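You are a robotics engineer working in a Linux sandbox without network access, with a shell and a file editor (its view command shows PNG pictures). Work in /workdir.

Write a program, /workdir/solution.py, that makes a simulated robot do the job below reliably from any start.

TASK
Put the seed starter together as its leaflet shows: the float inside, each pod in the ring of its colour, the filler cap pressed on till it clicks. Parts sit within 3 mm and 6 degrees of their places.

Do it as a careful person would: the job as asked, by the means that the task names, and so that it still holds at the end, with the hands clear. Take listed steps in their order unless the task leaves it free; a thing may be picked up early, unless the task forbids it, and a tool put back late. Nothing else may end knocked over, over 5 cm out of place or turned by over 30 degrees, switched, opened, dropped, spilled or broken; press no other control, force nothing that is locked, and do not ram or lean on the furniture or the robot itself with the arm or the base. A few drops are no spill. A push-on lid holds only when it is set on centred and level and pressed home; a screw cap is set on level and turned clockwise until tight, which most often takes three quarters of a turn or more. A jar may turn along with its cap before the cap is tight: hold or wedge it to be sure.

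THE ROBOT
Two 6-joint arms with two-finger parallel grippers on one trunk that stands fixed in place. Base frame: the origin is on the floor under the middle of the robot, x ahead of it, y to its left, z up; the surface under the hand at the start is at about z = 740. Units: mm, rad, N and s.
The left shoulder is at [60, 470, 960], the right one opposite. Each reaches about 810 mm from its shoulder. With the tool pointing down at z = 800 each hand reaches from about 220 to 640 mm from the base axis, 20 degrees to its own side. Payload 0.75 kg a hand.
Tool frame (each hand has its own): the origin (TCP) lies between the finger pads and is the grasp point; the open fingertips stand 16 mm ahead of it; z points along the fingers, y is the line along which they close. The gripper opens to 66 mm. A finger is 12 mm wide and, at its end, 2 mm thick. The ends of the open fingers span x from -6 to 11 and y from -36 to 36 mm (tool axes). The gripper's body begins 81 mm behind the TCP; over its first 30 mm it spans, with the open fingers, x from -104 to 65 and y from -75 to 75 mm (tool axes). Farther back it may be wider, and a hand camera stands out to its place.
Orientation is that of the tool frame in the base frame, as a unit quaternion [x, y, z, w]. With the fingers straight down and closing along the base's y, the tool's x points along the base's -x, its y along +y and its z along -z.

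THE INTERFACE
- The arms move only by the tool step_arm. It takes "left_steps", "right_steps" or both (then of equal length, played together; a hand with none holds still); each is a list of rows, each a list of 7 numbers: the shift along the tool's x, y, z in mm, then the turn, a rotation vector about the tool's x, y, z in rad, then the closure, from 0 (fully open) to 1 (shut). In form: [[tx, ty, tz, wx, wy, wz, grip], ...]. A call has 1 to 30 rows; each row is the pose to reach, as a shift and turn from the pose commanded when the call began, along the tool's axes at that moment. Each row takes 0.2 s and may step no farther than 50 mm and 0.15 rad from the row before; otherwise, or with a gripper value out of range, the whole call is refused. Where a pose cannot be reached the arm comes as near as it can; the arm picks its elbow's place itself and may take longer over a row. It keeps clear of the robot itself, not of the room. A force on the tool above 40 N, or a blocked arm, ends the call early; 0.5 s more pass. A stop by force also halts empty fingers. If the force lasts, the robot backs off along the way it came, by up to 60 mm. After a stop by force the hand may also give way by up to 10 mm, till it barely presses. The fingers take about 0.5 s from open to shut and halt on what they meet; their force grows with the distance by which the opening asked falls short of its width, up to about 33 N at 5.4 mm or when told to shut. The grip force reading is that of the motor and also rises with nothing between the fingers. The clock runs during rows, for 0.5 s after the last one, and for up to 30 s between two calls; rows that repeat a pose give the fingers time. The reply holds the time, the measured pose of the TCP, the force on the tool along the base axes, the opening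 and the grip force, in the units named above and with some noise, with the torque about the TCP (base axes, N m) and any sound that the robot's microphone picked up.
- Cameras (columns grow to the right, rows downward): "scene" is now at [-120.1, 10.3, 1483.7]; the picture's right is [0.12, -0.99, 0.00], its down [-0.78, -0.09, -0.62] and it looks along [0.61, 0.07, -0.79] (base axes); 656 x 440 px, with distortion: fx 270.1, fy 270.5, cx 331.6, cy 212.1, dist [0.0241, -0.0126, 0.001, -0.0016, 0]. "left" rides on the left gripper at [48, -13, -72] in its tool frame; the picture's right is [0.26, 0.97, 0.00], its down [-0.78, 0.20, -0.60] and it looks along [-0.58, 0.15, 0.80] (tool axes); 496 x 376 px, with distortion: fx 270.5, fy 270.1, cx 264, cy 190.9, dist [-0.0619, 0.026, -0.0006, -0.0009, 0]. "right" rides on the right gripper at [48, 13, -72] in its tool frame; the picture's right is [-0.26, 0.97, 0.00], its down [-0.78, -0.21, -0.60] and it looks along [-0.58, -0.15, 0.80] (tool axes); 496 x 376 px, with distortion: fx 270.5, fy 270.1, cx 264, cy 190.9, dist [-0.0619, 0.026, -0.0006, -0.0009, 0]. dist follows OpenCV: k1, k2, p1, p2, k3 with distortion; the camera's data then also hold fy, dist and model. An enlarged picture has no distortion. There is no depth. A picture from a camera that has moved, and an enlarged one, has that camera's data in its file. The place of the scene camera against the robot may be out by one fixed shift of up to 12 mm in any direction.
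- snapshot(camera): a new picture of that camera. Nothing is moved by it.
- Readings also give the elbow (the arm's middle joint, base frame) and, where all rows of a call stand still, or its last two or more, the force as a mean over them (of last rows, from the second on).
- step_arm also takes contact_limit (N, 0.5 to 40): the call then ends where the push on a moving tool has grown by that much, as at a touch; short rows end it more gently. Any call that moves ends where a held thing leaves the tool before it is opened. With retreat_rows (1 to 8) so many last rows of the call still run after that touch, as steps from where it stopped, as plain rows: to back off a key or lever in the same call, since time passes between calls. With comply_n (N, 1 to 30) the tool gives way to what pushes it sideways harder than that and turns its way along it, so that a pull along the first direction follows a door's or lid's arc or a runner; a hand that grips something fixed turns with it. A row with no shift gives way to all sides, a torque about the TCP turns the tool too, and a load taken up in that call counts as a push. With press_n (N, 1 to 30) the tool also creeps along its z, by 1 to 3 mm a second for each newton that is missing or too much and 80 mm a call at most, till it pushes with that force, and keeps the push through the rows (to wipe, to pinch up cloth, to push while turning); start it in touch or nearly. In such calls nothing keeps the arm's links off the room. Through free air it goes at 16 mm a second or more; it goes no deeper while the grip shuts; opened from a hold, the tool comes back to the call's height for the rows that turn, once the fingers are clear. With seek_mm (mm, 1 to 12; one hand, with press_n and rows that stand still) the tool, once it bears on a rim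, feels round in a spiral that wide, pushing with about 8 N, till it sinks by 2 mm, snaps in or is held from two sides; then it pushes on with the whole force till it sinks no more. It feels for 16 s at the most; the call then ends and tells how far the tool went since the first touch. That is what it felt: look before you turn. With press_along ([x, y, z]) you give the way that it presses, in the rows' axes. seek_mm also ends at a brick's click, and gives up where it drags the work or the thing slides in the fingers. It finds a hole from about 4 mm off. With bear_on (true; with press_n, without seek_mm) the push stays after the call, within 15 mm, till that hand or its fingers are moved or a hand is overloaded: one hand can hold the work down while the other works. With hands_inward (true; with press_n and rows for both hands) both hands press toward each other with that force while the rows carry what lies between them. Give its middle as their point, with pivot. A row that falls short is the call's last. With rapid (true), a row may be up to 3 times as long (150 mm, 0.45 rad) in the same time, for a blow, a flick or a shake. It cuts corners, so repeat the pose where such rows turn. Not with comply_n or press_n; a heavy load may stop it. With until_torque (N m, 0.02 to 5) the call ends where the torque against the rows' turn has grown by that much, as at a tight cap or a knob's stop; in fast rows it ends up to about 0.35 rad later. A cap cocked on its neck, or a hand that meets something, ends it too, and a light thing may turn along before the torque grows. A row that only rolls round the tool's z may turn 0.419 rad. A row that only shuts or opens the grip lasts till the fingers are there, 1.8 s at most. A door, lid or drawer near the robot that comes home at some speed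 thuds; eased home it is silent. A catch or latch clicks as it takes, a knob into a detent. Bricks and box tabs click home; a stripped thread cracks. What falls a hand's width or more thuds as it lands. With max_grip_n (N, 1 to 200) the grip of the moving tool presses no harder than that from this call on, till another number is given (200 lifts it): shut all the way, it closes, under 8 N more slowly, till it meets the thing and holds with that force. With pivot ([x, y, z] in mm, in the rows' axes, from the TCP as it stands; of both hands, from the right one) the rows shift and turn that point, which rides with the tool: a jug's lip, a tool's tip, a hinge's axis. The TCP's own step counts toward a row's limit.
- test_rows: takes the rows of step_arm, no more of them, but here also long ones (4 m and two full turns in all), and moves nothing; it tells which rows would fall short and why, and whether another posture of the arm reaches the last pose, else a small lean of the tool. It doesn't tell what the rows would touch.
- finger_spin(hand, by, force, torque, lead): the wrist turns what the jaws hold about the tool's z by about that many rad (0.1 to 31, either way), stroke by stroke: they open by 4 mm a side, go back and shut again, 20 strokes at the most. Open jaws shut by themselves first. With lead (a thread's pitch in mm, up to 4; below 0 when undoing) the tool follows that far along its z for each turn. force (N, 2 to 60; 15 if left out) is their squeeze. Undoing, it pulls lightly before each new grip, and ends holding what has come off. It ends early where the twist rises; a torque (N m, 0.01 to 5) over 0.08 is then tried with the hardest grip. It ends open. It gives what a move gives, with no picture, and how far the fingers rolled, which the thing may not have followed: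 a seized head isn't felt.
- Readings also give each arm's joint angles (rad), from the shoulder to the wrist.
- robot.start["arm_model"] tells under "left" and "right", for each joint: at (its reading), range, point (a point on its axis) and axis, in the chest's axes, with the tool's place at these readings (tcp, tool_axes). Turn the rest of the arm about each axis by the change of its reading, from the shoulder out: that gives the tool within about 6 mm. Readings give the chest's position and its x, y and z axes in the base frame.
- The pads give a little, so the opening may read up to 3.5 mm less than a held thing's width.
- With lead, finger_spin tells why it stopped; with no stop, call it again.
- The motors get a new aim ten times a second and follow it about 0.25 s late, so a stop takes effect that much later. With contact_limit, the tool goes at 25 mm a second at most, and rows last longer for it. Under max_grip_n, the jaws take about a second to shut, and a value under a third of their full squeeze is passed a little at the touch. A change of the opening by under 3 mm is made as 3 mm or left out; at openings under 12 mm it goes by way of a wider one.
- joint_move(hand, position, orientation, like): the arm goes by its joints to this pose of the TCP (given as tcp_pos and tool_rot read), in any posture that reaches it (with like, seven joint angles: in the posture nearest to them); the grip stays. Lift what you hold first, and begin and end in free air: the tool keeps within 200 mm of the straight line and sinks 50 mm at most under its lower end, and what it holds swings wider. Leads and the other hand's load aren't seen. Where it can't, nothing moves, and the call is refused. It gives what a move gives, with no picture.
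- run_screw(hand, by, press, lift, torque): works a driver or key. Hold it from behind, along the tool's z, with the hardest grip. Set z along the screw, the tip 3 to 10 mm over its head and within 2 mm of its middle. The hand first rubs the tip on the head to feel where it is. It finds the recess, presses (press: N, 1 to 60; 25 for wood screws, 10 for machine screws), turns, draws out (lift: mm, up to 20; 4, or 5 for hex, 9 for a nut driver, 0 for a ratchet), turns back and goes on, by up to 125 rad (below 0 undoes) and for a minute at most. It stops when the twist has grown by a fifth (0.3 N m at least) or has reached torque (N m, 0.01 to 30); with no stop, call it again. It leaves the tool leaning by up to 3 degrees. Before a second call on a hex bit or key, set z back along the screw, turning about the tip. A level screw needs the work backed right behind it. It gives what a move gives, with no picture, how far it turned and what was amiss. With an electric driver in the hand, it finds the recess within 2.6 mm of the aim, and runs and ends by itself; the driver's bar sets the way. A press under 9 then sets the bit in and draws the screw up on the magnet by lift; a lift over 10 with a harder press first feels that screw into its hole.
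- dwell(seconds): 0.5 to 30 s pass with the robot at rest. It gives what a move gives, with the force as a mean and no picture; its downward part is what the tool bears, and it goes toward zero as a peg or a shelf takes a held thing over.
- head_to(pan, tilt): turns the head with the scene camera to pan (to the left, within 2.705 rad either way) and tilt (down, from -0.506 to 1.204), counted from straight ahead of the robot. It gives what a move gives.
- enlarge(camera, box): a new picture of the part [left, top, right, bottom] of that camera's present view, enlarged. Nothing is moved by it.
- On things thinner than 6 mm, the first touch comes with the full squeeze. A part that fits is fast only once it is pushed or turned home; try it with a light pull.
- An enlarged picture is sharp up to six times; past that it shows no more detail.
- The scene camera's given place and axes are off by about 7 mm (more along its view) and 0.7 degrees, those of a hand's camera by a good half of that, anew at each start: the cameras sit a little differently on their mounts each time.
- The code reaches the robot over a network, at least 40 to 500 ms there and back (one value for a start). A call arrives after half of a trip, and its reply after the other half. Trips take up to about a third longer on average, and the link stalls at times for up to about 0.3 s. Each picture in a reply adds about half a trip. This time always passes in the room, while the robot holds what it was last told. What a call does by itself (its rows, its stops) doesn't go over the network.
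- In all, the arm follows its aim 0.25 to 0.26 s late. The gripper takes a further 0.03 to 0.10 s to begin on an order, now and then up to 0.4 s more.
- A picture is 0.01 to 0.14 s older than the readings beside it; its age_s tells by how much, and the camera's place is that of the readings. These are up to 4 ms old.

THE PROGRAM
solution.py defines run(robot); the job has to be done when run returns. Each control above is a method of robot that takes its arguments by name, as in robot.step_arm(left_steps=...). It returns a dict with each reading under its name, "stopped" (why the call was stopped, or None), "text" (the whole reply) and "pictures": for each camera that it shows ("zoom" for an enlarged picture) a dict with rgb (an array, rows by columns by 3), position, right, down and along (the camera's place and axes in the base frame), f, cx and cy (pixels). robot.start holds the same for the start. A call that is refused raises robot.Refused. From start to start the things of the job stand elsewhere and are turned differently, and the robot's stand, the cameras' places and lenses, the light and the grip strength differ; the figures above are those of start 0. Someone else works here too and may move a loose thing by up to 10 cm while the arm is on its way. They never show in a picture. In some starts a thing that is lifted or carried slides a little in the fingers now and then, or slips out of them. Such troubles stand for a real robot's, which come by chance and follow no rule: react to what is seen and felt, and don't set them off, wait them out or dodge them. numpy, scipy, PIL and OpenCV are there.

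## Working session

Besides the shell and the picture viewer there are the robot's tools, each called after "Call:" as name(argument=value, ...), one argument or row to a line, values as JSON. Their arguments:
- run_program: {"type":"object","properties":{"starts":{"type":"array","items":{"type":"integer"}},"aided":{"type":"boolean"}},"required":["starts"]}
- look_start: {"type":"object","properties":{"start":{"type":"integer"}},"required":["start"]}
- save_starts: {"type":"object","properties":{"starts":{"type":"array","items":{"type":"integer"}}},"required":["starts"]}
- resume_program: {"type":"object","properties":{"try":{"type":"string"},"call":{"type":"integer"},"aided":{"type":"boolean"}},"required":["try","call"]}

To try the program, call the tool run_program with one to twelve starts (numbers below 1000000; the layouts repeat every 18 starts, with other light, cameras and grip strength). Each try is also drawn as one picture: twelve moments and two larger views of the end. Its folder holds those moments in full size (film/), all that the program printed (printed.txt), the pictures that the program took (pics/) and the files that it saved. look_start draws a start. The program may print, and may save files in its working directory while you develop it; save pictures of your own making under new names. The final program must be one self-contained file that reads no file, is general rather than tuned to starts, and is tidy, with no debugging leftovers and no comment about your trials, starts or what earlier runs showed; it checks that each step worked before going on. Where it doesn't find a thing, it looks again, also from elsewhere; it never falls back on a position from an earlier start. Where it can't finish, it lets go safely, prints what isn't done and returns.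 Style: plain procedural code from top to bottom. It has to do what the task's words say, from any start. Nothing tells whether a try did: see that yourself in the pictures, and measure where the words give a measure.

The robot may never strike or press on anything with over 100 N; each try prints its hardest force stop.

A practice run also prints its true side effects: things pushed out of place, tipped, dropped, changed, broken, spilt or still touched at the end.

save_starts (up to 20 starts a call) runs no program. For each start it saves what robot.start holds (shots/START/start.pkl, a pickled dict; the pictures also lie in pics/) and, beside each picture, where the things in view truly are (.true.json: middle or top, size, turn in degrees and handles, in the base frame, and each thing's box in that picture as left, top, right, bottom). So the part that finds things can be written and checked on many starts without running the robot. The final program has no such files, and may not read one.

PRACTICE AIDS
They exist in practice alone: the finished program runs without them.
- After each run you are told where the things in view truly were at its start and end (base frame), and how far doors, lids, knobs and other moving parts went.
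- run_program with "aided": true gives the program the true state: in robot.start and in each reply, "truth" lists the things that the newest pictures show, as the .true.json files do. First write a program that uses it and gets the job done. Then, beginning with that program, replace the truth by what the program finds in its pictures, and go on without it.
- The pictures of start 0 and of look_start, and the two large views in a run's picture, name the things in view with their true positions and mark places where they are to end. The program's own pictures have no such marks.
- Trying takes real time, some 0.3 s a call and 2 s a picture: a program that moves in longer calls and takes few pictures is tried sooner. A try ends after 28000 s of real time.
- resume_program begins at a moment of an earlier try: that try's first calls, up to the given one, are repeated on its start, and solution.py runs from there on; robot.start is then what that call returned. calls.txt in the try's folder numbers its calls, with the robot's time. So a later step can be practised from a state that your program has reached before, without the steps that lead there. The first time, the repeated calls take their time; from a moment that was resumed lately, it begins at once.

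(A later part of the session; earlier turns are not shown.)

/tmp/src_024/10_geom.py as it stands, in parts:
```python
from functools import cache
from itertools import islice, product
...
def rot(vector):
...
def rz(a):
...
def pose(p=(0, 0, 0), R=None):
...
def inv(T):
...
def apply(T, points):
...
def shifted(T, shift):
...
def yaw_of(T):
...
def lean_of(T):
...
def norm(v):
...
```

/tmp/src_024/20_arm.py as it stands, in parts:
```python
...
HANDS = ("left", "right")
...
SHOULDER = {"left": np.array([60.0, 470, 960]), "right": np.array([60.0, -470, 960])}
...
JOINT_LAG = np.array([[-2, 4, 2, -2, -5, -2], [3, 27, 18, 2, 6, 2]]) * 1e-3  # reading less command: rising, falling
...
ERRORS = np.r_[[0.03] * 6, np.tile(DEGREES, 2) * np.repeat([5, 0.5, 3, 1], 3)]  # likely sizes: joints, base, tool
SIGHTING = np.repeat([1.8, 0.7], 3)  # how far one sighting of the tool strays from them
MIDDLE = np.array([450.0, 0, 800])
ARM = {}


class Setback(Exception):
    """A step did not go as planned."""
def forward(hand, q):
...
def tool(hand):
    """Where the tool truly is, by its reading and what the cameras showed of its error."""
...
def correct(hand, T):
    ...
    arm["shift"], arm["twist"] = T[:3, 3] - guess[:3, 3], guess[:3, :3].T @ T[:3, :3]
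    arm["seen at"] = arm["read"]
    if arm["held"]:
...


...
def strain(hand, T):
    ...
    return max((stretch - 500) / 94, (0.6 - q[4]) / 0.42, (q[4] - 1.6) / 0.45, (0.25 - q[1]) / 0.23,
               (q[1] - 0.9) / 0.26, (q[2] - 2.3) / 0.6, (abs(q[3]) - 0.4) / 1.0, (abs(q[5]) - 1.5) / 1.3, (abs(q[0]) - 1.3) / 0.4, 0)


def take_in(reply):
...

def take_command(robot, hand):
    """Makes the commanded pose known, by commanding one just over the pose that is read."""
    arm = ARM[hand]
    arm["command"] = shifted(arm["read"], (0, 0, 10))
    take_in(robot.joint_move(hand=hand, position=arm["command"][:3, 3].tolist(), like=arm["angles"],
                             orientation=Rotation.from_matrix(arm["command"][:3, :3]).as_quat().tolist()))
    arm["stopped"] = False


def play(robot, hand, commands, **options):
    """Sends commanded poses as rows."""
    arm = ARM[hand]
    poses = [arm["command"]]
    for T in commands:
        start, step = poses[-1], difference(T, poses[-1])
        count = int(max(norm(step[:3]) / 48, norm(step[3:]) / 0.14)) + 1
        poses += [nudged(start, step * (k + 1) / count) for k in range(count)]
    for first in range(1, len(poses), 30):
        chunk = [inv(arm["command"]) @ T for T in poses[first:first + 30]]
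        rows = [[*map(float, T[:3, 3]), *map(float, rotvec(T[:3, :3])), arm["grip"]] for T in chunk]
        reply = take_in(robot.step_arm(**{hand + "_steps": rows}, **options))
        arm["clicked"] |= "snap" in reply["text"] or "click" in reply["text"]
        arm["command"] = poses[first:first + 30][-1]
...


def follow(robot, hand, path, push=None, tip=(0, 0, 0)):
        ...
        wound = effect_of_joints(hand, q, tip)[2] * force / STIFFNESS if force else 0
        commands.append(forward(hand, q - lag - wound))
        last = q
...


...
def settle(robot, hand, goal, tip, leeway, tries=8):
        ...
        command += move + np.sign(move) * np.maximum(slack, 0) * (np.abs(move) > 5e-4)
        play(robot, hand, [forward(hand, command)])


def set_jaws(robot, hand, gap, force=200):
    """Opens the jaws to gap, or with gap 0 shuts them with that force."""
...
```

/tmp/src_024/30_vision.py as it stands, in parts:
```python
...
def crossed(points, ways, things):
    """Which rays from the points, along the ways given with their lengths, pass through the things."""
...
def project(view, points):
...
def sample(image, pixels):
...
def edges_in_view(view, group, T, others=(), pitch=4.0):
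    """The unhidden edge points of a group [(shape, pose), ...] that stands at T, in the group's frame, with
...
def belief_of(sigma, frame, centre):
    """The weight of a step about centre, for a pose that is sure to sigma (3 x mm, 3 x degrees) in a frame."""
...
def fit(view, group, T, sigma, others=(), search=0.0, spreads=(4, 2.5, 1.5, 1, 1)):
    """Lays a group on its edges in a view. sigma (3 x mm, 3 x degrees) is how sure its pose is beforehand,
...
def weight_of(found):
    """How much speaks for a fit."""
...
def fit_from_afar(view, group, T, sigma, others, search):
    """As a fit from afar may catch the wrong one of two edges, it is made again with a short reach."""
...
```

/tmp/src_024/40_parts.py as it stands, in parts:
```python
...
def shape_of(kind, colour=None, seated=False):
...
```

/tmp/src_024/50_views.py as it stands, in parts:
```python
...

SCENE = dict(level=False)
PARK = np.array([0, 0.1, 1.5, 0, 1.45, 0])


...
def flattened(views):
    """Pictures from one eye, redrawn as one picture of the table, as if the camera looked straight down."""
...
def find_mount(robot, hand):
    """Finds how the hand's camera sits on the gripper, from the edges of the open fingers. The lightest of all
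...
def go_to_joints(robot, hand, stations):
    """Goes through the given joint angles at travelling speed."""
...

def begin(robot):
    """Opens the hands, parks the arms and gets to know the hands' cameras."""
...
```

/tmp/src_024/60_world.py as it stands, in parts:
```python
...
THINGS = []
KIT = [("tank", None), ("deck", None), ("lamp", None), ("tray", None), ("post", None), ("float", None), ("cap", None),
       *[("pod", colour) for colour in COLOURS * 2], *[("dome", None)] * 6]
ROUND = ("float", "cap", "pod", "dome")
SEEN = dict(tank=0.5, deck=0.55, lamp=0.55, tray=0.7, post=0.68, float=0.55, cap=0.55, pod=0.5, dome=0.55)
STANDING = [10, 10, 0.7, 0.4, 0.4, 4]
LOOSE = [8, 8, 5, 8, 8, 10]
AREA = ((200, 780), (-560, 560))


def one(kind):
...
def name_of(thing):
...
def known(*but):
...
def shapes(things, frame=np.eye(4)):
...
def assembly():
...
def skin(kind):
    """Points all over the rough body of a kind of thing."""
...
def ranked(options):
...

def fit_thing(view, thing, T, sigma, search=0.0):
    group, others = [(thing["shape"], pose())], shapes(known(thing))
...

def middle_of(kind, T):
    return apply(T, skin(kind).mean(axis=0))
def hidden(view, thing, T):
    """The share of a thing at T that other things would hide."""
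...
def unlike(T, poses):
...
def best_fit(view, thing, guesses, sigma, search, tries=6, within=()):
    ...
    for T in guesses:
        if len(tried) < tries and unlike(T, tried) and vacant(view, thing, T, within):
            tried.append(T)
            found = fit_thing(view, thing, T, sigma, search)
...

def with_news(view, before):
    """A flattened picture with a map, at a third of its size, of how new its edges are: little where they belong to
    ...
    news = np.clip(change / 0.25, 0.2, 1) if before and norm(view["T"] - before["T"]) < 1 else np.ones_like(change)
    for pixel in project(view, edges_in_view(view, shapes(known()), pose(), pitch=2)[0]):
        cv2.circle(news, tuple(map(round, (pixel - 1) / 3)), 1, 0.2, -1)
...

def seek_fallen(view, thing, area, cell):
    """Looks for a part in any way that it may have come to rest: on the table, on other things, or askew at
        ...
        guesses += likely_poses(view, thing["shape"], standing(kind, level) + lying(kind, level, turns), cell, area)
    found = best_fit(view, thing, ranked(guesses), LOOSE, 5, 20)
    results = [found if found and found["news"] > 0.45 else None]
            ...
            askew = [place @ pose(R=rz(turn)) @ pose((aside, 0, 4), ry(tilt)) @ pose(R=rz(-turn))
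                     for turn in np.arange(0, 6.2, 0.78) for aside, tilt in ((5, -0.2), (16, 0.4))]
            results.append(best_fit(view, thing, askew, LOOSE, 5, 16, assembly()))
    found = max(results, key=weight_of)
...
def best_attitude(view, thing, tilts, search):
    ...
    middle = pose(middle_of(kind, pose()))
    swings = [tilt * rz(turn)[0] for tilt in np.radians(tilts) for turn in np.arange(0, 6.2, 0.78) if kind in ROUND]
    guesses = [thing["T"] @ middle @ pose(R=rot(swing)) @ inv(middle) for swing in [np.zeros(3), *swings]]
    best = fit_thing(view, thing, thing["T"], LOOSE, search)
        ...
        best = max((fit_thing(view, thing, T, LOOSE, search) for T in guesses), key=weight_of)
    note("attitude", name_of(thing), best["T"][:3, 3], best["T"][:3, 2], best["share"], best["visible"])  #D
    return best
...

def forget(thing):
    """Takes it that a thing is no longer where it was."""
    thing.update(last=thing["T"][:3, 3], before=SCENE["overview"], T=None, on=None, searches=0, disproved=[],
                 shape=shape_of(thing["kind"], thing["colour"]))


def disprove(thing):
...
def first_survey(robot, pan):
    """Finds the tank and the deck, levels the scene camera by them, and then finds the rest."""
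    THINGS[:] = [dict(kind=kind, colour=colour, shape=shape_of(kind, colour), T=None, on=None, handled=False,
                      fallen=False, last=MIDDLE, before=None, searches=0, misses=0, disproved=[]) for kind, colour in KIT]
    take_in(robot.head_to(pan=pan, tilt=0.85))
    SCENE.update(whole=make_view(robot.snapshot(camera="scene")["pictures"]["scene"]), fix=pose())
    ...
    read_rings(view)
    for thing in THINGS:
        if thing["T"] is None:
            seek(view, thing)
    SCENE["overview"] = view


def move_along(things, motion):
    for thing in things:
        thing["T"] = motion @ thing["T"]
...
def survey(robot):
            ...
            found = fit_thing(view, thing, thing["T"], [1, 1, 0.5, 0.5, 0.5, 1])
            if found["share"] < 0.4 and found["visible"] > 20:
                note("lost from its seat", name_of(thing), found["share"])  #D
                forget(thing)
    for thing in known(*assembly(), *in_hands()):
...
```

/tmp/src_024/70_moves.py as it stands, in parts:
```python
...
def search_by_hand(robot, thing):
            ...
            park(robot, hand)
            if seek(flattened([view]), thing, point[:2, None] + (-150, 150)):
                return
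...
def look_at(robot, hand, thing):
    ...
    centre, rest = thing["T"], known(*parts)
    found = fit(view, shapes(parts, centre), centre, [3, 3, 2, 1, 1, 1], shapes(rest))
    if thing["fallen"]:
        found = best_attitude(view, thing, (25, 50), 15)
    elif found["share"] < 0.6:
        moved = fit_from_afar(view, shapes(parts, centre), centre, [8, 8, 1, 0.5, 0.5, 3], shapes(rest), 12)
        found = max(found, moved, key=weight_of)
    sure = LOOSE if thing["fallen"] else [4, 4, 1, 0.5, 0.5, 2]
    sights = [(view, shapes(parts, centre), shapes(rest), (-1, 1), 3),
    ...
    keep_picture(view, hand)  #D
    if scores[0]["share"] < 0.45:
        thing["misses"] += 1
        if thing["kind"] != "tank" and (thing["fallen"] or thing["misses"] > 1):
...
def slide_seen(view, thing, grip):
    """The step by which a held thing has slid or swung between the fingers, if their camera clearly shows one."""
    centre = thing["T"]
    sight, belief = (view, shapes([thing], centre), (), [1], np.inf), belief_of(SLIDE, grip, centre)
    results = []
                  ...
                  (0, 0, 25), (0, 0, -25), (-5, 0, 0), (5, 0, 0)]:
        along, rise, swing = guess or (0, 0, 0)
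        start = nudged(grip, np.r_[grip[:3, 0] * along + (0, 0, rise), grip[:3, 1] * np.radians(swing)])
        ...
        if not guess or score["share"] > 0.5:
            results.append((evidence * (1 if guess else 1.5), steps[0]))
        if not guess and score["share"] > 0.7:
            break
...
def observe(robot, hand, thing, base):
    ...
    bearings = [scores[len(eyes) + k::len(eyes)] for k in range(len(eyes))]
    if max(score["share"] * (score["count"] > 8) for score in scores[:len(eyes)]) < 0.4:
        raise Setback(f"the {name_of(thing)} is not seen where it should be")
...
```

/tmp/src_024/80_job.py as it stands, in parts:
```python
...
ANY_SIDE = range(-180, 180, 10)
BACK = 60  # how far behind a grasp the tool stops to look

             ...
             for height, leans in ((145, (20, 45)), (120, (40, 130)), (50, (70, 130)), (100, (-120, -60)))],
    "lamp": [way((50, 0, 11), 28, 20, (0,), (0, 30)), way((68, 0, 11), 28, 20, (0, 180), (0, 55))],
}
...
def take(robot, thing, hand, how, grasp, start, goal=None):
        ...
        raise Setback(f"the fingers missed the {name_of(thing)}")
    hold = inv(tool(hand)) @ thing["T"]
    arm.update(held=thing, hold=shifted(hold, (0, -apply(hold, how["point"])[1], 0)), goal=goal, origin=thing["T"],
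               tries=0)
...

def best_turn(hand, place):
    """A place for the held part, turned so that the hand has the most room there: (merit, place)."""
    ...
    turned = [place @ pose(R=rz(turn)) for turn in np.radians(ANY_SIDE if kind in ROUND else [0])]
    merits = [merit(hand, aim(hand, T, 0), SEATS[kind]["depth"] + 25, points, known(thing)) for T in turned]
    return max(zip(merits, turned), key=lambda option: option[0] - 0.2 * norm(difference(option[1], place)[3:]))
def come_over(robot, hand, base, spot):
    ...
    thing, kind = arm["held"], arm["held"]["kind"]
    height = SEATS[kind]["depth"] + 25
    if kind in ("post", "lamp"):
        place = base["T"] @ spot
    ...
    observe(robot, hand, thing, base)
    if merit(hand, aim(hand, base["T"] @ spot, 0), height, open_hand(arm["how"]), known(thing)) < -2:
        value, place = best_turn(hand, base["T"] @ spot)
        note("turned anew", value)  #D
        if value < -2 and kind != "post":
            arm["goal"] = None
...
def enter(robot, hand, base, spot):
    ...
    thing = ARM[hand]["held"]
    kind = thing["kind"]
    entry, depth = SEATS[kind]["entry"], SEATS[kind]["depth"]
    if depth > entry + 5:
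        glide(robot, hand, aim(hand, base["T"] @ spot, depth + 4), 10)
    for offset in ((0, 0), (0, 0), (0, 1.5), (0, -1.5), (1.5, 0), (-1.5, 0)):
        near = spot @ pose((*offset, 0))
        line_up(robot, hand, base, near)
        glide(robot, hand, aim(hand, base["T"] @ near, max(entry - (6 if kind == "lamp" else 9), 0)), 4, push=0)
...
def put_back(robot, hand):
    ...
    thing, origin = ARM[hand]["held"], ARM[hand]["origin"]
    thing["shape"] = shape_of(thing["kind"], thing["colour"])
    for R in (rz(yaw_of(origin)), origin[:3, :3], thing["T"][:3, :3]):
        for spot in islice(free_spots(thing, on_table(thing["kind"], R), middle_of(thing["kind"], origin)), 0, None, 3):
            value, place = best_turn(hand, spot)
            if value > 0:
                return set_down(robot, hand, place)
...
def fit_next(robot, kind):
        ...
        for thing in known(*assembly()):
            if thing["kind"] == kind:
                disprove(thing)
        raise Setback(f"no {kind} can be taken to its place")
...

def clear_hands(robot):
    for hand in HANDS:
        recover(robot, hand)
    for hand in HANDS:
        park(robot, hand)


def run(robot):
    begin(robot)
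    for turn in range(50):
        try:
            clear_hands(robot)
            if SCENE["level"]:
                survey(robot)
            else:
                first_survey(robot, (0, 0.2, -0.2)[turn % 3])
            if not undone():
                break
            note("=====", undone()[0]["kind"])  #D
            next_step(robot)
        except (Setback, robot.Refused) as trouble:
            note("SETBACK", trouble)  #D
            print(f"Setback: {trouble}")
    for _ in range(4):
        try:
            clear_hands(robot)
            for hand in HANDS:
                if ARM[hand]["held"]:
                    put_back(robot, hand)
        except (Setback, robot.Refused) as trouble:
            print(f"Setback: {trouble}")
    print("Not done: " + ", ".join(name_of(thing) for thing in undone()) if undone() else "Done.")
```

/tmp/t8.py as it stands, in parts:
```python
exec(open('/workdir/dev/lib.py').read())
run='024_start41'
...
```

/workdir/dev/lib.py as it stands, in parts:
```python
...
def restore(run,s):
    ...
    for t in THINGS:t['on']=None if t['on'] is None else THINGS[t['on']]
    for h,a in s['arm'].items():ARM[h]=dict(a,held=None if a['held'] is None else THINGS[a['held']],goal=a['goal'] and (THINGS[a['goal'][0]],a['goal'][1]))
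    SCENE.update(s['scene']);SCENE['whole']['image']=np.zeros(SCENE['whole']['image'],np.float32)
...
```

```bash
cd /workdir; cat /tmp/sub.py; cat > /tmp/e1.py <<'E'
exec(open('/tmp/sub.py').read())
# --- arm
between('20_arm.py','def take_command','def play','''def take_command(robot, hand):
    """Makes the commanded pose known, by commanding one just over the pose that is read, or else nearer to rest."""
    arm = ARM[hand]
    for share in (0, 0.05, 0.15, 0.3):
        arm["command"] = shifted(forward(hand, arm["q"] + share * (PARK - arm["q"])), (0, 0, 10))
        with suppress(robot.Refused):
            take_in(robot.joint_move(hand=hand, position=arm["command"][:3, 3].tolist(), like=arm["angles"],
                                     orientation=Rotation.from_matrix(arm["command"][:3, :3]).as_quat().tolist()))
            arm["stopped"] = False
            return
    raise Setback(f"the {hand} arm is stuck")


def command_for(hand, q):
    """The commanded pose for joint angles, which must be within the joints' ranges, or nearly."""
    within = np.clip(q, *ARM[hand]["range"].T)
    if np.abs(within - q).max() > 0.05:
        raise Setback(f"the {hand} arm cannot reach so far")
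    return forward(hand, within)


''')
sub('20_arm.py','commands.append(forward(hand, q - lag - wound))','commands.append(command_for(hand, q - lag - wound))')
sub('20_arm.py','play(robot, hand, [forward(hand, command)])','play(robot, hand, [command_for(hand, command)])')
sub('20_arm.py','(q[1] - 0.9) / 0.26, (q[2] - 2.3) / 0.6, (abs(q[3]) - 0.4) / 1.0, (abs(q[5]) - 1.5) / 1.3, (abs(q[0]) - 1.3) / 0.4, 0)',
 '(q[1] - 0.9) / 0.28, (q[2] - 2.3) / 0.6, abs(q[3]) - 0.4, (abs(q[5]) - 1.5) / 1.3,\n               (abs(q[0]) - 1.3) / 0.4, 0)')
sub('20_arm.py','MIDDLE = np.array([450.0, 0, 800])\n','MIDDLE = np.array([450.0, 0, 800])\nPARK = np.array([0, 0.1, 1.5, 0, 1.45, 0])\n')
sub('50_views.py','PARK = np.array([0, 0.1, 1.5, 0, 1.45, 0])\n','')
sub('10_geom.py','from functools import cache','from contextlib import suppress\nfrom functools import cache')
between('50_views.py','def begin(robot)','\0','''def get_ready(robot, hand):
    """Opens a hand, parks its arm and gets to know its camera."""
    set_jaws(robot, hand, 66)
    find_mount(robot, hand)
    for turn in (0, 0.3, 0.6):
        go_to_joints(robot, hand, [PARK - (turn * np.sign(SHOULDER[hand][1]), 0, 0, 0, 0, 0)])
        if find_mount(robot, hand):
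            break
    ARM[hand]["ready"] = True

''') if 0 else None
s=open('src/50_views.py').read()
s=s[:s.index('def begin(robot)')]+'''def get_ready(robot, hand):
    """Opens a hand, takes its arm aside and gets to know its camera."""
    set_jaws(robot, hand, 66)
    find_mount(robot, hand)
    for turn in (0, 0.3, 0.6):
        go_to_joints(robot, hand, [PARK - (turn * np.sign(SHOULDER[hand][1]), 0, 0, 0, 0, 0)])
        if find_mount(robot, hand):
            break
    ARM[hand]["ready"] = True

'''
open('src/50_views.py','w').write(s)
s=open('src/80_job.py').read()
s=s[:s.index('def clear_hands')]+'''def clear_hands(robot):
    for hand in HANDS:
        recover(robot, hand)
    for hand in HANDS:
        if not ARM[hand]["ready"]:
            get_ready(robot, hand)
        park(robot, hand)


def begin(robot):
    """Sets up what is known at the start."""
    for hand in HANDS:
        ARM[hand] = dict(errors=np.zeros(18), spread=np.diag(ERRORS ** 2), base=pose(), tip=pose(), shift=np.zeros(3),
                         twist=np.eye(3), lag=JOINT_LAG.copy(), seen=pose(), sightings=0, backdrop=0, grip=0.0,
                         held=None, clicked=False, stopped=True, ready=False,
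                         range=np.delete(robot.start["arm_model"][hand]["range"], 2, axis=0) + (0.01, -0.01))
    THINGS[:] = [dict(kind=kind, colour=colour, shape=shape_of(kind, colour), T=None, on=None, handled=False,
                      fallen=False, last=MIDDLE, before=None, searches=0, misses=0, disproved=[])
                 for kind, colour in KIT]
    SCENE.update(level=False)
    take_in(robot.start)


def run(robot):
    begin(robot)
    fewest, idle = len(THINGS), 0
    while idle < 24:
        try:
            clear_hands(robot)
            if SCENE["level"]:
                survey(robot)
            else:
                first_survey(robot, (0, 0.2, -0.2)[idle % 3])
            if not undone():
                break
            note("=====", undone()[0]["kind"])  #D
            next_step(robot)
        except (Setback, robot.Refused) as trouble:
            note("SETBACK", trouble)  #D
            print(f"Setback: {trouble}")
        idle = 0 if len(undone()) < fewest else idle + 1
        fewest = min(fewest, len(undone()))
    for _ in range(4):
        try:
            clear_hands(robot)
            for hand in HANDS:
                if ARM[hand]["held"]:
                    put_back(robot, hand)
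        except (Setback, robot.Refused) as trouble:
            print(f"Setback: {trouble}")
    print("Not done: " + ", ".join(name_of(thing) for thing in undone()) if undone() else "Done.")
'''
open('src/80_job.py','w').write(s)
sub('50_views.py','SCENE = dict(level=False)','SCENE = {}')
for f in ('20_arm.py','70_moves.py'):sub(f,'["seen at"]','["seen"]',0)
between('60_world.py','    THINGS[:] = [dict(kind=kind','    take_in(robot.head_to','''    for thing in THINGS:
        thing["T"] = None
''')
# --- world
sub('60_world.py','LOOSE = [8, 8, 5, 8, 8, 10]\n','FALLEN = ([8, 8, 2, 1, 1, 10], [8, 8, 5, 8, 8, 10])  # resting as guessed, or else propped on something\n')
between('60_world.py','def fit_thing','def middle_of','''def in_sight(view, points, things):
    """The pixels of points, and which of them are in the picture and not hidden."""
    pixels, cover = project(view, points), view["cover"]
    clear = np.all((pixels > 0) & (pixels < np.array(cover.shape[::-1]) - 1), axis=1)
    clear[clear] = cover[pixels[clear, 1].astype(int), pixels[clear, 0].astype(int)] == 0
    return pixels, clear & ~crossed(points, view["T"][:3, 3] - points, shapes(things))


def milkiness(view, dome, T):
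    """The share of a dome's inside that is as colourless as it should be; not a number if too little of it shows."""
    points = apply(T, [rz(turn) @ (r, 0, z) for r, z in ((12, 10), (11, 20), (5, 16)) for turn in EIGHT_WAYS])
    pixels, clear = in_sight(view, points, known(dome))
    clear &= ~crossed(points, points - view["T"][:3, 3], shapes([o for o in known(dome) if o["kind"] == "dome"]))
    if clear.sum() < 10:
        return np.nan
    rgb = sample(view["image"], pixels[clear, None])[:, 0]
    rgb = rgb / (rgb.max(axis=1, keepdims=True) + 15)
    return np.mean((rgb[:, 1] - rgb[:, 0] > -0.055) & (np.ptp(rgb, axis=1) < 0.25))


def unchanged(thing, T):
    """Whether the head shows the place of a lost thing at T plainly, and just as it was before the thing got lost."""
    now, then = SCENE["overview"], thing["before"]
    pixels, clear = in_sight(now, apply(T, skin(thing["kind"])), known(thing))
    if clear.mean() < 0.5:
        return False
    return sample(change_between(now, then), (pixels[clear, None] - 1) / 3).mean() < 0.12


def fit_thing(view, thing, T, sigmas, search=0.0):
    """Fits one thing, and tells whether the fit is good. Of two sigmas, the second must give a clearly better fit."""
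    group, others, found = [(thing["shape"], pose())], shapes(known(thing)), None
    for sigma in np.atleast_2d(sigmas):
        new = fit_from_afar(view, group, T, sigma, others, search) if search else fit(view, group, T, sigma, others)
        if not found or weight_of(new) > 1.15 * weight_of(found):
            found = dict(new, sigma=sigma)
    found["good"] = found["share"] > SEEN[thing["kind"]] and found["count"] > 10 \\
        and (thing["kind"] != "dome" or milkiness(view, thing, found["T"]) > 0.6)
    if found["good"] and "news" in view:
        pixels = project(view, apply(found["T"], edges_in_view(view, group, found["T"], others)[0]))
        found["news"] = sample(view["news"], (pixels[:, None] - 1) / 3).mean() if len(pixels) else 0
        found["strength"] *= found["news"]
    return found


''')
between('60_world.py','def with_news','    for pixel in project(view, edges_in_view','''def change_between(view, before):
    """How much two flattened pictures from one eye differ, at a third of their size."""
    now, then = [np.log(cv2.resize(v["image"], None, fx=1 / 3, fy=1 / 3, interpolation=cv2.INTER_AREA) + 15)
                 for v in (view, before)]
    return cv2.dilate(np.abs(now - then - np.median(now - then, axis=(0, 1))).max(axis=-1), np.ones((3, 3)))


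def with_news(view, before):
    """A flattened picture with a map, at a third of its size, of how new its edges are: little where they belong to
    known things, or where an earlier picture from the same eye showed them."""
    change = change_between(view, before or view)
    news = np.clip(change / 0.25, 0.2, 1) if before and norm(view["T"] - before["T"]) < 1 else np.ones_like(change)
''')
sub('60_world.py','found = best_fit(view, thing, ranked(guesses), LOOSE, 5, 20)','found = best_fit(view, thing, (T for T in ranked(guesses) if not unchanged(thing, T)), FALLEN, 5, 20)')
sub('60_world.py','for turn in np.arange(0, 6.2, 0.78) for aside, tilt','for turn in EIGHT_WAYS for aside, tilt')
sub('60_world.py','best_fit(view, thing, askew, LOOSE, 5, 16, assembly())','best_fit(view, thing, askew, FALLEN[1], 5, 16, assembly())')
sub('60_world.py','for turn in np.arange(0, 6.2, 0.78) if kind in ROUND]','for turn in EIGHT_WAYS if kind in ROUND]')
between('60_world.py','    guesses = [thing["T"] @ middle @ pose(R=rot(swing))','    note("attitude"','''    best = fit_thing(view, thing, thing["T"], FALLEN, search)
    if best["share"] < 0.85:
        tilted = [fit_thing(view, thing, thing["T"] @ middle @ pose(R=rot(swing)) @ inv(middle), FALLEN[1], search)
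                  for swing in swings]
        best = max([best, *[found for found in tilted if weight_of(found) > 1.15 * weight_of(best)]], key=weight_of)
''')
sub('60_world.py','AREA = ((200, 780), (-560, 560))\n','AREA = ((200, 780), (-560, 560))\nEIGHT_WAYS = np.arange(8) * np.pi / 4\n')
sub('60_world.py','''    thing.update(last=thing["T"][:3, 3], before=SCENE["overview"], T=None, on=None, searches=0, disproved=[],
                 shape=shape_of(thing["kind"], thing["colour"]))''','''    thing.update(last=thing["T"][:3, 3], before=thing["fallen"] and thing["before"] or SCENE["overview"], T=None,
                 on=None, searches=0, disproved=[], shape=shape_of(thing["kind"], thing["colour"]))''')
sub('60_world.py','''            if found["share"] < 0.4 and found["visible"] > 20:
                note("lost from its seat", name_of(thing), found["share"])  #D
''','''            dome = thing["kind"] == "dome"
            if found["share"] < (0.25 if dome else 0.4) and found["visible"] > 20 \\
                    or dome and milkiness(view, thing, thing["T"]) < 0.4:
                note("lost from its seat", name_of(thing), found["share"], milkiness(view, thing, thing["T"]))  #D
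''')
sub('60_world.py','''            forget(thing)
    for thing in THINGS:
        if thing["T"] is None:
            seek(view, thing)
    SCENE["overview"] = view
''','''            forget(thing)
    SCENE["overview"] = view
    for thing in THINGS:
        if thing["T"] is None:
            seek(view, thing)
''')
sub('60_world.py','''    for thing in THINGS:
        if thing["T"] is None:
            seek(view, thing)
    SCENE["overview"] = view
''','''    SCENE["overview"] = view
    for thing in THINGS:
        if thing["T"] is None:
            seek(view, thing)
''')
# --- moves
sub('70_moves.py','''    found = fit(view, shapes(parts, centre), centre, [3, 3, 2, 1, 1, 1], shapes(rest))
    if thing["fallen"]:
        found = best_attitude(view, thing, (25, 50), 15)
''','''    found = fit(view, shapes(parts, centre), centre, [3, 3, 2, 1, 1, 1], shapes(rest))
    if thing["fallen"]:
        found = best_attitude(view, thing, (25, 50), 15)
''')
sub('70_moves.py','sure = LOOSE if thing["fallen"] else','sure = found["sigma"] if thing["fallen"] else')
sub('70_moves.py','''    if scores[0]["share"] < 0.45:
        thing["misses"]''','''    if scores[0]["share"] < 0.45 or thing["kind"] == "dome" and milkiness(view, thing, found["T"]) < 0.4:
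        thing["misses"]''')
sub('70_moves.py','seek(flattened([view]), thing, point[:2, None] + (-150, 150))','seek(flattened([view]), thing, np.clip(point[:2] + [[-150], [150]], *np.transpose(AREA)).T)')
sub('70_moves.py','for score in scores[:len(eyes)]) < 0.4:','for score in scores[:len(eyes)]) < (0.28 if held else 0.35):')
between('70_moves.py','    centre = thing["T"]\n    sight, belief','        along, rise, swing','''    centre, long = thing["T"], thing["kind"] in ("post", "float")
    sight = view, shapes([thing], centre), (), [1], np.inf
    belief = belief_of(SLIDE * ((3, 1, 3, 1, 1, 1) if long else 1), grip, centre)
    rises = (-10, -15, 5, 10, -20, -25, -30, -35)[:8 if long else 4]
    results = []
    for guess in [None, *product((0,), (0, -5), (0, 8, -8, 16, -16)), *product((0,), rises, (0,)),
                  (0, 0, 25), (0, 0, -25), (-5, 0, 0), (5, 0, 0)]:
''')
sub('70_moves.py','evidence * (1 if guess else 1.5)','evidence * (1 if guess else 1.2 if long else 1.5)')
sub('70_moves.py','if not guess and score["share"] > 0.7:','if not guess and score["share"] > (0.85 if long else 0.7):')
# --- job
sub('80_job.py','''way((68, 0, 11), 28, 20, (0, 180), (0, 55))],''','''way((68, 0, 11), 28, 20, (0, 180), (0, 50)),
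             way((58, 0, 14), 28, 20, (0,), (35, 50)), way((48, 0, 16), 28, 20, (0,), (35, 45))],''')
sub('80_job.py','''            if thing["kind"] == kind:
                disprove(thing)''','''            if thing["kind"] == kind and (thing["fallen"] or kind in ROUND):
                disprove(thing)''')
E
python3 /tmp/e1.py; grep -n 'LOOSE\|seen at' src/*.py dev/*.py
```

```text
def sub(f,a,b,n=1):
    f='/workdir/'+(f if '/' in f else 'src/'+f)
    s=open(f).read()
    assert a in s,(f,a)
    open(f,'w').write(s.replace(a,b) if n==0 else s.replace(a,b,n))
def between(f,a,b,new):
    f='/workdir/'+(f if '/' in f else 'src/'+f)
    s=open(f).read();i=s.index(a);j=s.index(b,i) if b else len(s)
    open(f,'w').write(s[:i]+new+s[j:])
```

```bash
cd /workdir; cat > /tmp/e2.py <<'E'
exec(open('/tmp/sub.py').read())
sub('60_world.py','''        if len(tried) < tries and unlike(T, tried) and vacant(view, thing, T, within):
            tried.append(T)''','''        if len(tried) == tries:
            break
        if unlike(T, tried) and vacant(view, thing, T, within):
            tried.append(T)''')
between('60_world.py','def unchanged','def fit_thing','')
sub('60_world.py','def seek_fallen(view','''def unchanged(thing, T, change):
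    """Whether the head shows the place of a thing at T plainly, with next to no change there."""
    pixels, clear = in_sight(SCENE["overview"], apply(T, skin(thing["kind"])), known(thing))
    return clear.mean() > 0.5 and sample(change, (pixels[clear, None] - 1) / 3).mean() < 0.12


def seek_fallen(view''')
sub('60_world.py','''    found = best_fit(view, thing, (T for T in ranked(guesses) if not unchanged(thing, T)), FALLEN, 5, 20)''',
'''    change = change_between(SCENE["overview"], thing["before"])
    found = best_fit(view, thing, (T for T in ranked(guesses)[:200] if not unchanged(thing, T, change)), FALLEN, 5, 16)''')
sub('60_world.py','before=thing["fallen"] and thing["before"] or SCENE["overview"], T=None,\n                 on=None, searches=0,','before=thing["before"] or SCENE["overview"], T=None, on=None, searches=0,\n                ')
sub('80_job.py','''    hold = inv(tool(hand)) @ thing["T"]
''','''    thing["before"] = thing["before"] if thing["fallen"] else None
    hold = inv(tool(hand)) @ thing["T"]
''')
between('80_job.py','def best_turn','    merits = [merit','''def best_turn(hand, place, turns):
    """A place for the held part, turned so that the hand has the most room there: (merit, place)."""
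    thing = ARM[hand]["held"]
    kind, points = thing["kind"], open_hand(ARM[hand]["how"])
    turned = [place @ pose(R=rz(turn)) for turn in np.radians(turns)]
''')
sub('80_job.py','''        value, place = best_turn(hand, base["T"] @ spot)
        note("turned anew", value)  #D
        if value < -2 and kind != "post":''','''        value, place = best_turn(hand, base["T"] @ spot, ALIKE.get(kind, [0]))
        note("turned anew", value)  #D
        if value < -2:''')
sub('80_job.py','''            value, place = best_turn(hand, spot)
''','''            value, place = best_turn(hand, spot, ANY_SIDE if lean_of(spot) < 0.1 else ALIKE.get(thing["kind"], [0]))
''')
sub('80_job.py','BACK = 60 ','ALIKE = dict.fromkeys(ROUND, ANY_SIDE) | dict(post=(0, 180))  # turns that leave a part\'s looks the same\nBACK = 60 ')
sub('80_job.py','''    height = SEATS[kind]["depth"] + 25
    if kind in''','''    height = SEATS[kind]["depth"] + (40 if kind == "post" else 25)
    if kind in''')
sub('80_job.py','''    if merit(hand, aim(hand, base["T"] @ spot, 0), height, open_hand(arm["how"]), known(thing)) < -2:''','''    if merit(hand, aim(hand, base["T"] @ spot, 0), SEATS[kind]["depth"], open_hand(arm["how"]), known(thing)) < -2:''')
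E
python3 /tmp/e2.py; grep -n 'def merit' -A8 src/80_job.py
```

```text
43:def merit(hand, T, lift, points, things):
44-    """How good a tool pose is to come to, to leave and to lift from; below 0 it will not do."""
45-    effort = max(strain(hand, P) for P in (T, T @ pose((0, 0, -BACK)), shifted(T, (0, 0, lift))))
46-    if effort >= 1:
47-        return -effort
48-    room = min(clearance(points, T @ pose((0, 0, -back)), things) for back in (0, 25))
49-    return min(room - 2, 8) * (1 - 0.7 * effort ** 2) if room > 2 else room - 3
50-
51-
```

```bash
cd /workdir; cat > /tmp/e3.py <<'E'
exec(open('/tmp/sub.py').read())
sub('80_job.py','        return -effort\n','        return 10 * (0.99 - effort)\n')
sub('80_job.py','''    thing["shape"] = shape_of(thing["kind"], thing["colour"])
    for R in (rz(yaw_of(origin)), origin[:3, :3], thing["T"][:3, :3]):
        for spot in islice(free_spots(thing, on_table(thing["kind"], R), middle_of(thing["kind"], origin)), 0, None, 3):
            value, place = best_turn(hand, spot, ANY_SIDE if lean_of(spot) < 0.1 else ALIKE.get(thing["kind"], [0]))
''','''    kind = thing["kind"]
    thing["shape"] = shape_of(kind, thing["colour"])
    for R in (rz(yaw_of(origin)), origin[:3, :3], thing["T"][:3, :3]):
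        turns = ANY_SIDE if kind == "post" and R[2, 2] > 0.99 else ALIKE.get(kind, [0])
        for spot in islice(free_spots(thing, on_table(kind, R), middle_of(kind, origin)), 0, None, 3):
            value, place = best_turn(hand, spot, turns)
''')
sub('dev/lib.py',"for h,a in s['arm'].items():ARM[h]=dict(a,","for h,a in s['arm'].items():ARM[h]=dict({'seen':a.get('seen at'),**a},")
E
python3 /tmp/e3.py; python3 /tmp/t8.py | head -12 | cut -c1-330; (for r in 024_start53 024_start54 024_start55 024_start48 024_start49 024_start50 024_start51; do python3 dev/relook.py $r post,float; done > /tmp/o1.txt &  for r in 024_start41 024_start42 024_start43 024_start52 022_start31 022_start33 022_start36 022_start38 022_start39; do python3 dev/relook.py $r post,float; done > /tmp/o2.txt; wait); cat /tmp/o1.txt /tmp/o2.txt | cut -c1-900
```

```text
[694.58 340.15 738.81] 20.86681822744769
[313.1   24.39 958.77]
(50, 0, 11) left 0 [(0, -11.2, -1.7), (5, -9.2, -0.5), (10, -7.6, 3.1), (15, -5.9, 4.1), (20, np.float64(-5.7), 4.9), (25, np.float64(-6.1), 5.6), (30, np.float64(-6.6), 6.3)]
(50, 0, 11) right 0 [(0, -50.9, -5.6), (5, -49.0, -4.2), (10, -47.4, -3.0), (15, -45.7, -1.9), (20, -44.1, -0.9), (25, -42.5, 2.8), (30, -41.0, 3.9)]
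(68, 0, 11) left 0 [(0, -12.8, -2.5), (5, -10.9, -1.4), (10, -9.2, -0.2), (15, -7.5, 3.3), (20, -5.9, 4.3), (25, np.float64(-6.1), 5.1), (30, np.float64(-6.6), 5.9), (35, np.float64(-7.2), 6.5), (40, np.float64(-3.7), 7.0), (45, np.float64(-1.7), np.float64(7.2)), (50, np.float64(-0.8), np.float64(6.6))]
(68, 0, 11) left 180 [(0, -12.2, -2.1), (5, -14.4, -3.3), (10, -16.6, -4.4), (15, -18.7, -5.5), (20, -20.8, -6.5), (25, -22.9, -7.5), (30, -24.9, -8.4), (35, -26.8, -9.3), (40, -28.6, -10.1), (45, -30.3, -10.9), (50, -31.9, -11.5)]
(68, 0, 11) right 0 [(0, -52.6, -6.6), (5, -50.7, -5.2), (10, -49.0, -4.0), (15, -47.3, -2.9), (20, -45.7, -1.7), (25, -44.1, -0.6), (30, -42.7, 3.1), (35, -41.3, 4.2), (40, -40.0, 5.2), (45, -38.8, 5.9), (50, -37.8, 6.6)]
(68, 0, 11) right 180 [(0, -51.8, -6.0), (5, -53.9, -7.4), (10, -56.1, -8.7), (15, -58.3, -9.9), (20, -60.4, -11.2), (25, -62.4, -12.3), (30, -64.4, -13.4), (35, -66.3, -14.4), (40, -68.1, -15.4), (45, -69.8, -16.2), (50, -71.4, -17.0)]
(58, 0, 14) left 0 [(35, np.float64(-4.0), 6.6), (40, np.float64(-1.2), 7.1), (45, np.float64(2.7), np.float64(7.2)), (50, np.float64(3.2), np.float64(6.6))]
(58, 0, 14) right 0 [(35, -40.4, 4.5), (40, -39.1, 5.4), (45, -37.9, 6.1), (50, -36.9, 6.7)]
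(48, 0, 16) left 0 [(35, np.float64(-1.2), 6.7), (40, np.float64(3.2), 7.2), (45, np.float64(4.3), np.float64(7.2))]
(48, 0, 16) right 0 [(35, -39.5, 4.7), (40, -38.2, 5.6), (45, -37.0, 6.3)]
024_start53 
float@83 0.99/0.75 [1 0 -2 0 -0 0] 1.00/0.72 0.97/0.62 R0.89(0.8 0.3 0.5)
post@605 0.96/0.00 [15 -1 19 -0 -2 1] 0.64/0.00 [-1 -0 0 -1 3 -0] 0.91/0.00 [16 0 17 0 2 1] 0.88/0.00 [16 0 15 0 4 1] 0.62/0.00 [1 0 -0 1 2 -0] 0.77/0.81 0.82/0.73 0.81/0.65 0.70/0.65 [-7 -0 -7 1 8 3] 0.86/0.74 0.87/0.70 0.87/0.84 0.85/0.77 0.87/0.73 0.86/0.63 0.89/0.66 [-1 -0 -0 -1 5 1] 0.83/0.77 0.86/0.71 [-2 -0 0 -1 -1 -1] 0.82/0.79 [-3 0 -4 1 1 1] 0.63/0.71 [-1 -1 1 0 10 1] 0.79/0.34 [3 -1 4 -2 15 -0] 0.81/0.00 [4 1 -2 -0 14 0] 0.90/0.00 [3 -0 -1 -0 12 -1] 0.96/0.00 [5 -0 -3 1 13 -1] 0.91/0.00 [-9 -0 8 2 8 -0] 1.00/0.00 1.00/0.00 [1 -0 -0 -1 -2 0] 0.86/0.00 [-4 -0 3 -0 0 1] 0.88/0.00 [-3 -0 3 -0 -0 0] 0.99/0.00 1.00/0.00 [-0 -0 1 -0 2 2] 0.99/0.00 [-2 -0 2 -2 2 1] 0.76/0.00 [4 -1 -4 2 1 0] 0.90/0.66 0.94/0.75 0.90/0.73 0.91/0.66 0.96/0.63 R0.93(0.3 0.5 0.3)
024_start54 
float@86 0.99/0.79 1.00/0.68 0.88/0.73 R0.89(1.0 0.4 0.3)
post@616 0.98/0.00 0.97/0.00 0.97/0.00 0.97/0.00 0.97/0.00 0.98/0.00 0.97/0.00 R0.94(0.3 0.2 0.4)
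024_start55 
float@84 0.96/0.71 0.92/0.75 0.90/0.58 [-1 -0 2 0 2 -0] R0.91(0.5 0.4 0.2)
post@634 0.97/0.00 0.97/0.00 0.98/0.00 0.96/0.00 R0.95(0.5 -0.1 0.4)
024_start48 
float@89 1.00/0.82 0.96/0.73 0.91/0.77 R0.86(0.9 0.4 0.2)
post@607 0.95/0.00 0.97/0.00 0.94/0.00 0.98/0.00 R0.93(0.3 0.4 0.3)
024_start49 
float@75 0.98/0.76 0.99/0.69 0.86/0.62 R0.88(1.0 0.5 0.5)
post@585 0.96/0.00 0.94/0.00 0.91/0.00 0.93/0.00 0.95/0.00 R0.92(0.3 0.1 0.7)
024_start50 
float@110 1.00/0.83 0.96/0.72 0.94/0.80 R0.86(1.3 0.5 0.3)
post@663 0.92/0.00 [-3 -1 2 3 -1 3] 0.83/0.00 0.89/0.00 0.61/0.00 [-2 -1 1 0 0 1] 0.96/0.00 [-0 -0 -0 3 -1 2] R0.90(0.4 -0.1 0.9)
024_start51 
float@69 0.97/0.61 0.88/0.57 0.87/0.54 0.91/0.51 [0 0 -0 0 -2 0] R0.93(0.4 -0.8 0.9)
024_start41 
float@92 0.89/0.68 0.90/0.59 0.94/0.51 R0.94(1.5 1.3 0.8)
post@605 0.91/0.00 0.86/0.00 0.90/0.00 0.87/0.00 R0.93(0.5 0.5 0.2)
024_start42 
float@94 0.90/0.61 0.92/0.54 0.87/0.53 R0.93(1.0 1.4 0.2)
post@622 0.91/0.00 [-0 -1 -0 1 -1 2] 0.95/0.00 0.98/0.00 0.96/0.00 R0.93(0.4 0.6 0.7)
024_start43 
float@88 0.84/0.65 0.93/0.58 0.89/0.62 0.81/0.56 R0.84(0.2 0.5 1.0)
post@697 0.88/0.00 0.90/0.00 0.92/0.00 0.90/0.00 R0.88(0.6 -0.3 0.3)
024_start52 
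float@64 0.80/0.67 0.84/0.59 0.78/0.56 R0.96(1.0 1.8 0.6)
post@627 0.93/0.00 0.94/0.00 0.96/0.00 0.96/0.00 0.95/0.00 R0.91(0.7 -0.1 0.5)
022_start31 
float@91 1.00/0.78 0.98/0.68 0.88/0.71 R0.87(0.9 0.2 0.1)
post@606 0.93/0.00 0.94/0.00 0.92/0.00 [0 0 -0 -1 -4 -0] 0.93/0.50 R0.94(0.6 -0.2 1.2)
022_start33 
float@66 0.90/0.65 0.83/0.62 0.79/0.56 R0.96(1.3 1.4 0.6)
post@621 0.93/0.00 0.93/0.00 0.87/0.00 [0 0 -0 0 -4 1] 0.90/0.43 R0.88(0.3 0.7 0.7)
022_start36 
float@85 0.99/0.82 0.94/0.72 0.89/0.73 R0.80(0.9 0.7 0.4)
post@595 0.94/0.00 0.93/0.00 0.94/0.00 0.96/0.00 R0.92(0.4 0.5 0.4)
022_start38 
float@66 0.59/0.68 [2 1 -2 1 -1 0] 0.65/0.64 0.79/0.58 [9 4 3 4 -11 4] R0.79(0.9 0.8 0.6)
post@670 0.97/0.00 0.95/0.00 0.97/0.00 0.96/0.00 R0.93(0.6 -0.1 0.1)
022_start39 
float@89 0.98/0.78 0.99/0.65 0.91/0.62 R0.94(1.4 0.2 0.3)
post@633 0.96/0.00 0.98/0.00 0.97/0.00 0.95/0.00 [-0 0 -0 -0 -3 0] 0.96/0.00 0.96/0.00 0.98/0.50 R0.92(0.5 0.3 0.8)
```

```bash
cd /workdir; ls; ls dev src; wc -l src/*; cat dev/build.sh; cat /tmp/sub.py
```

```text
dev
pics
runs
shots
solution.py
src
start0
dev:
base.py
base2.py
brief.sh
build.sh
e1.py
e2.py
e3.py
e4.py
e5.py
firsts.py
holds.py
hooks.py
kin.py
lib.py
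mont.py
relook.py
resume.py
resurvey.py
show.py
util.py
zoomshow.py

src:
10_geom.py
20_arm.py
30_vision.py
40_parts.py
50_views.py
60_world.py
70_moves.py
80_job.py
    84 src/10_geom.py
   242 src/20_arm.py
   353 src/30_vision.py
   100 src/40_parts.py
   117 src/50_views.py
   464 src/60_world.py
   289 src/70_moves.py
   545 src/80_job.py
  2194 total
#!/bin/bash
# build.sh [python line]  -> development build ; build.sh final -> clean build
cd /workdir
if [ "$1" = final ]; then cat src/*.py | grep -v '#D$' > solution.py; else (cat src/*.py dev/hooks.py; echo "$1") > solution.py; fi
python3 -m py_compile solution.py && rm -rf __pycache__
def sub(f,a,b,n=1):
    f='/workdir/'+(f if '/' in f else 'src/'+f)
    s=open(f).read()
    assert a in s,(f,a)
    open(f,'w').write(s.replace(a,b) if n==0 else s.replace(a,b,n))
def between(f,a,b,new):
    f='/workdir/'+(f if '/' in f else 'src/'+f)
    s=open(f).read();i=s.index(a);j=s.index(b,i) if b else len(s)
    open(f,'w').write(s[:i]+new+s[j:])
```

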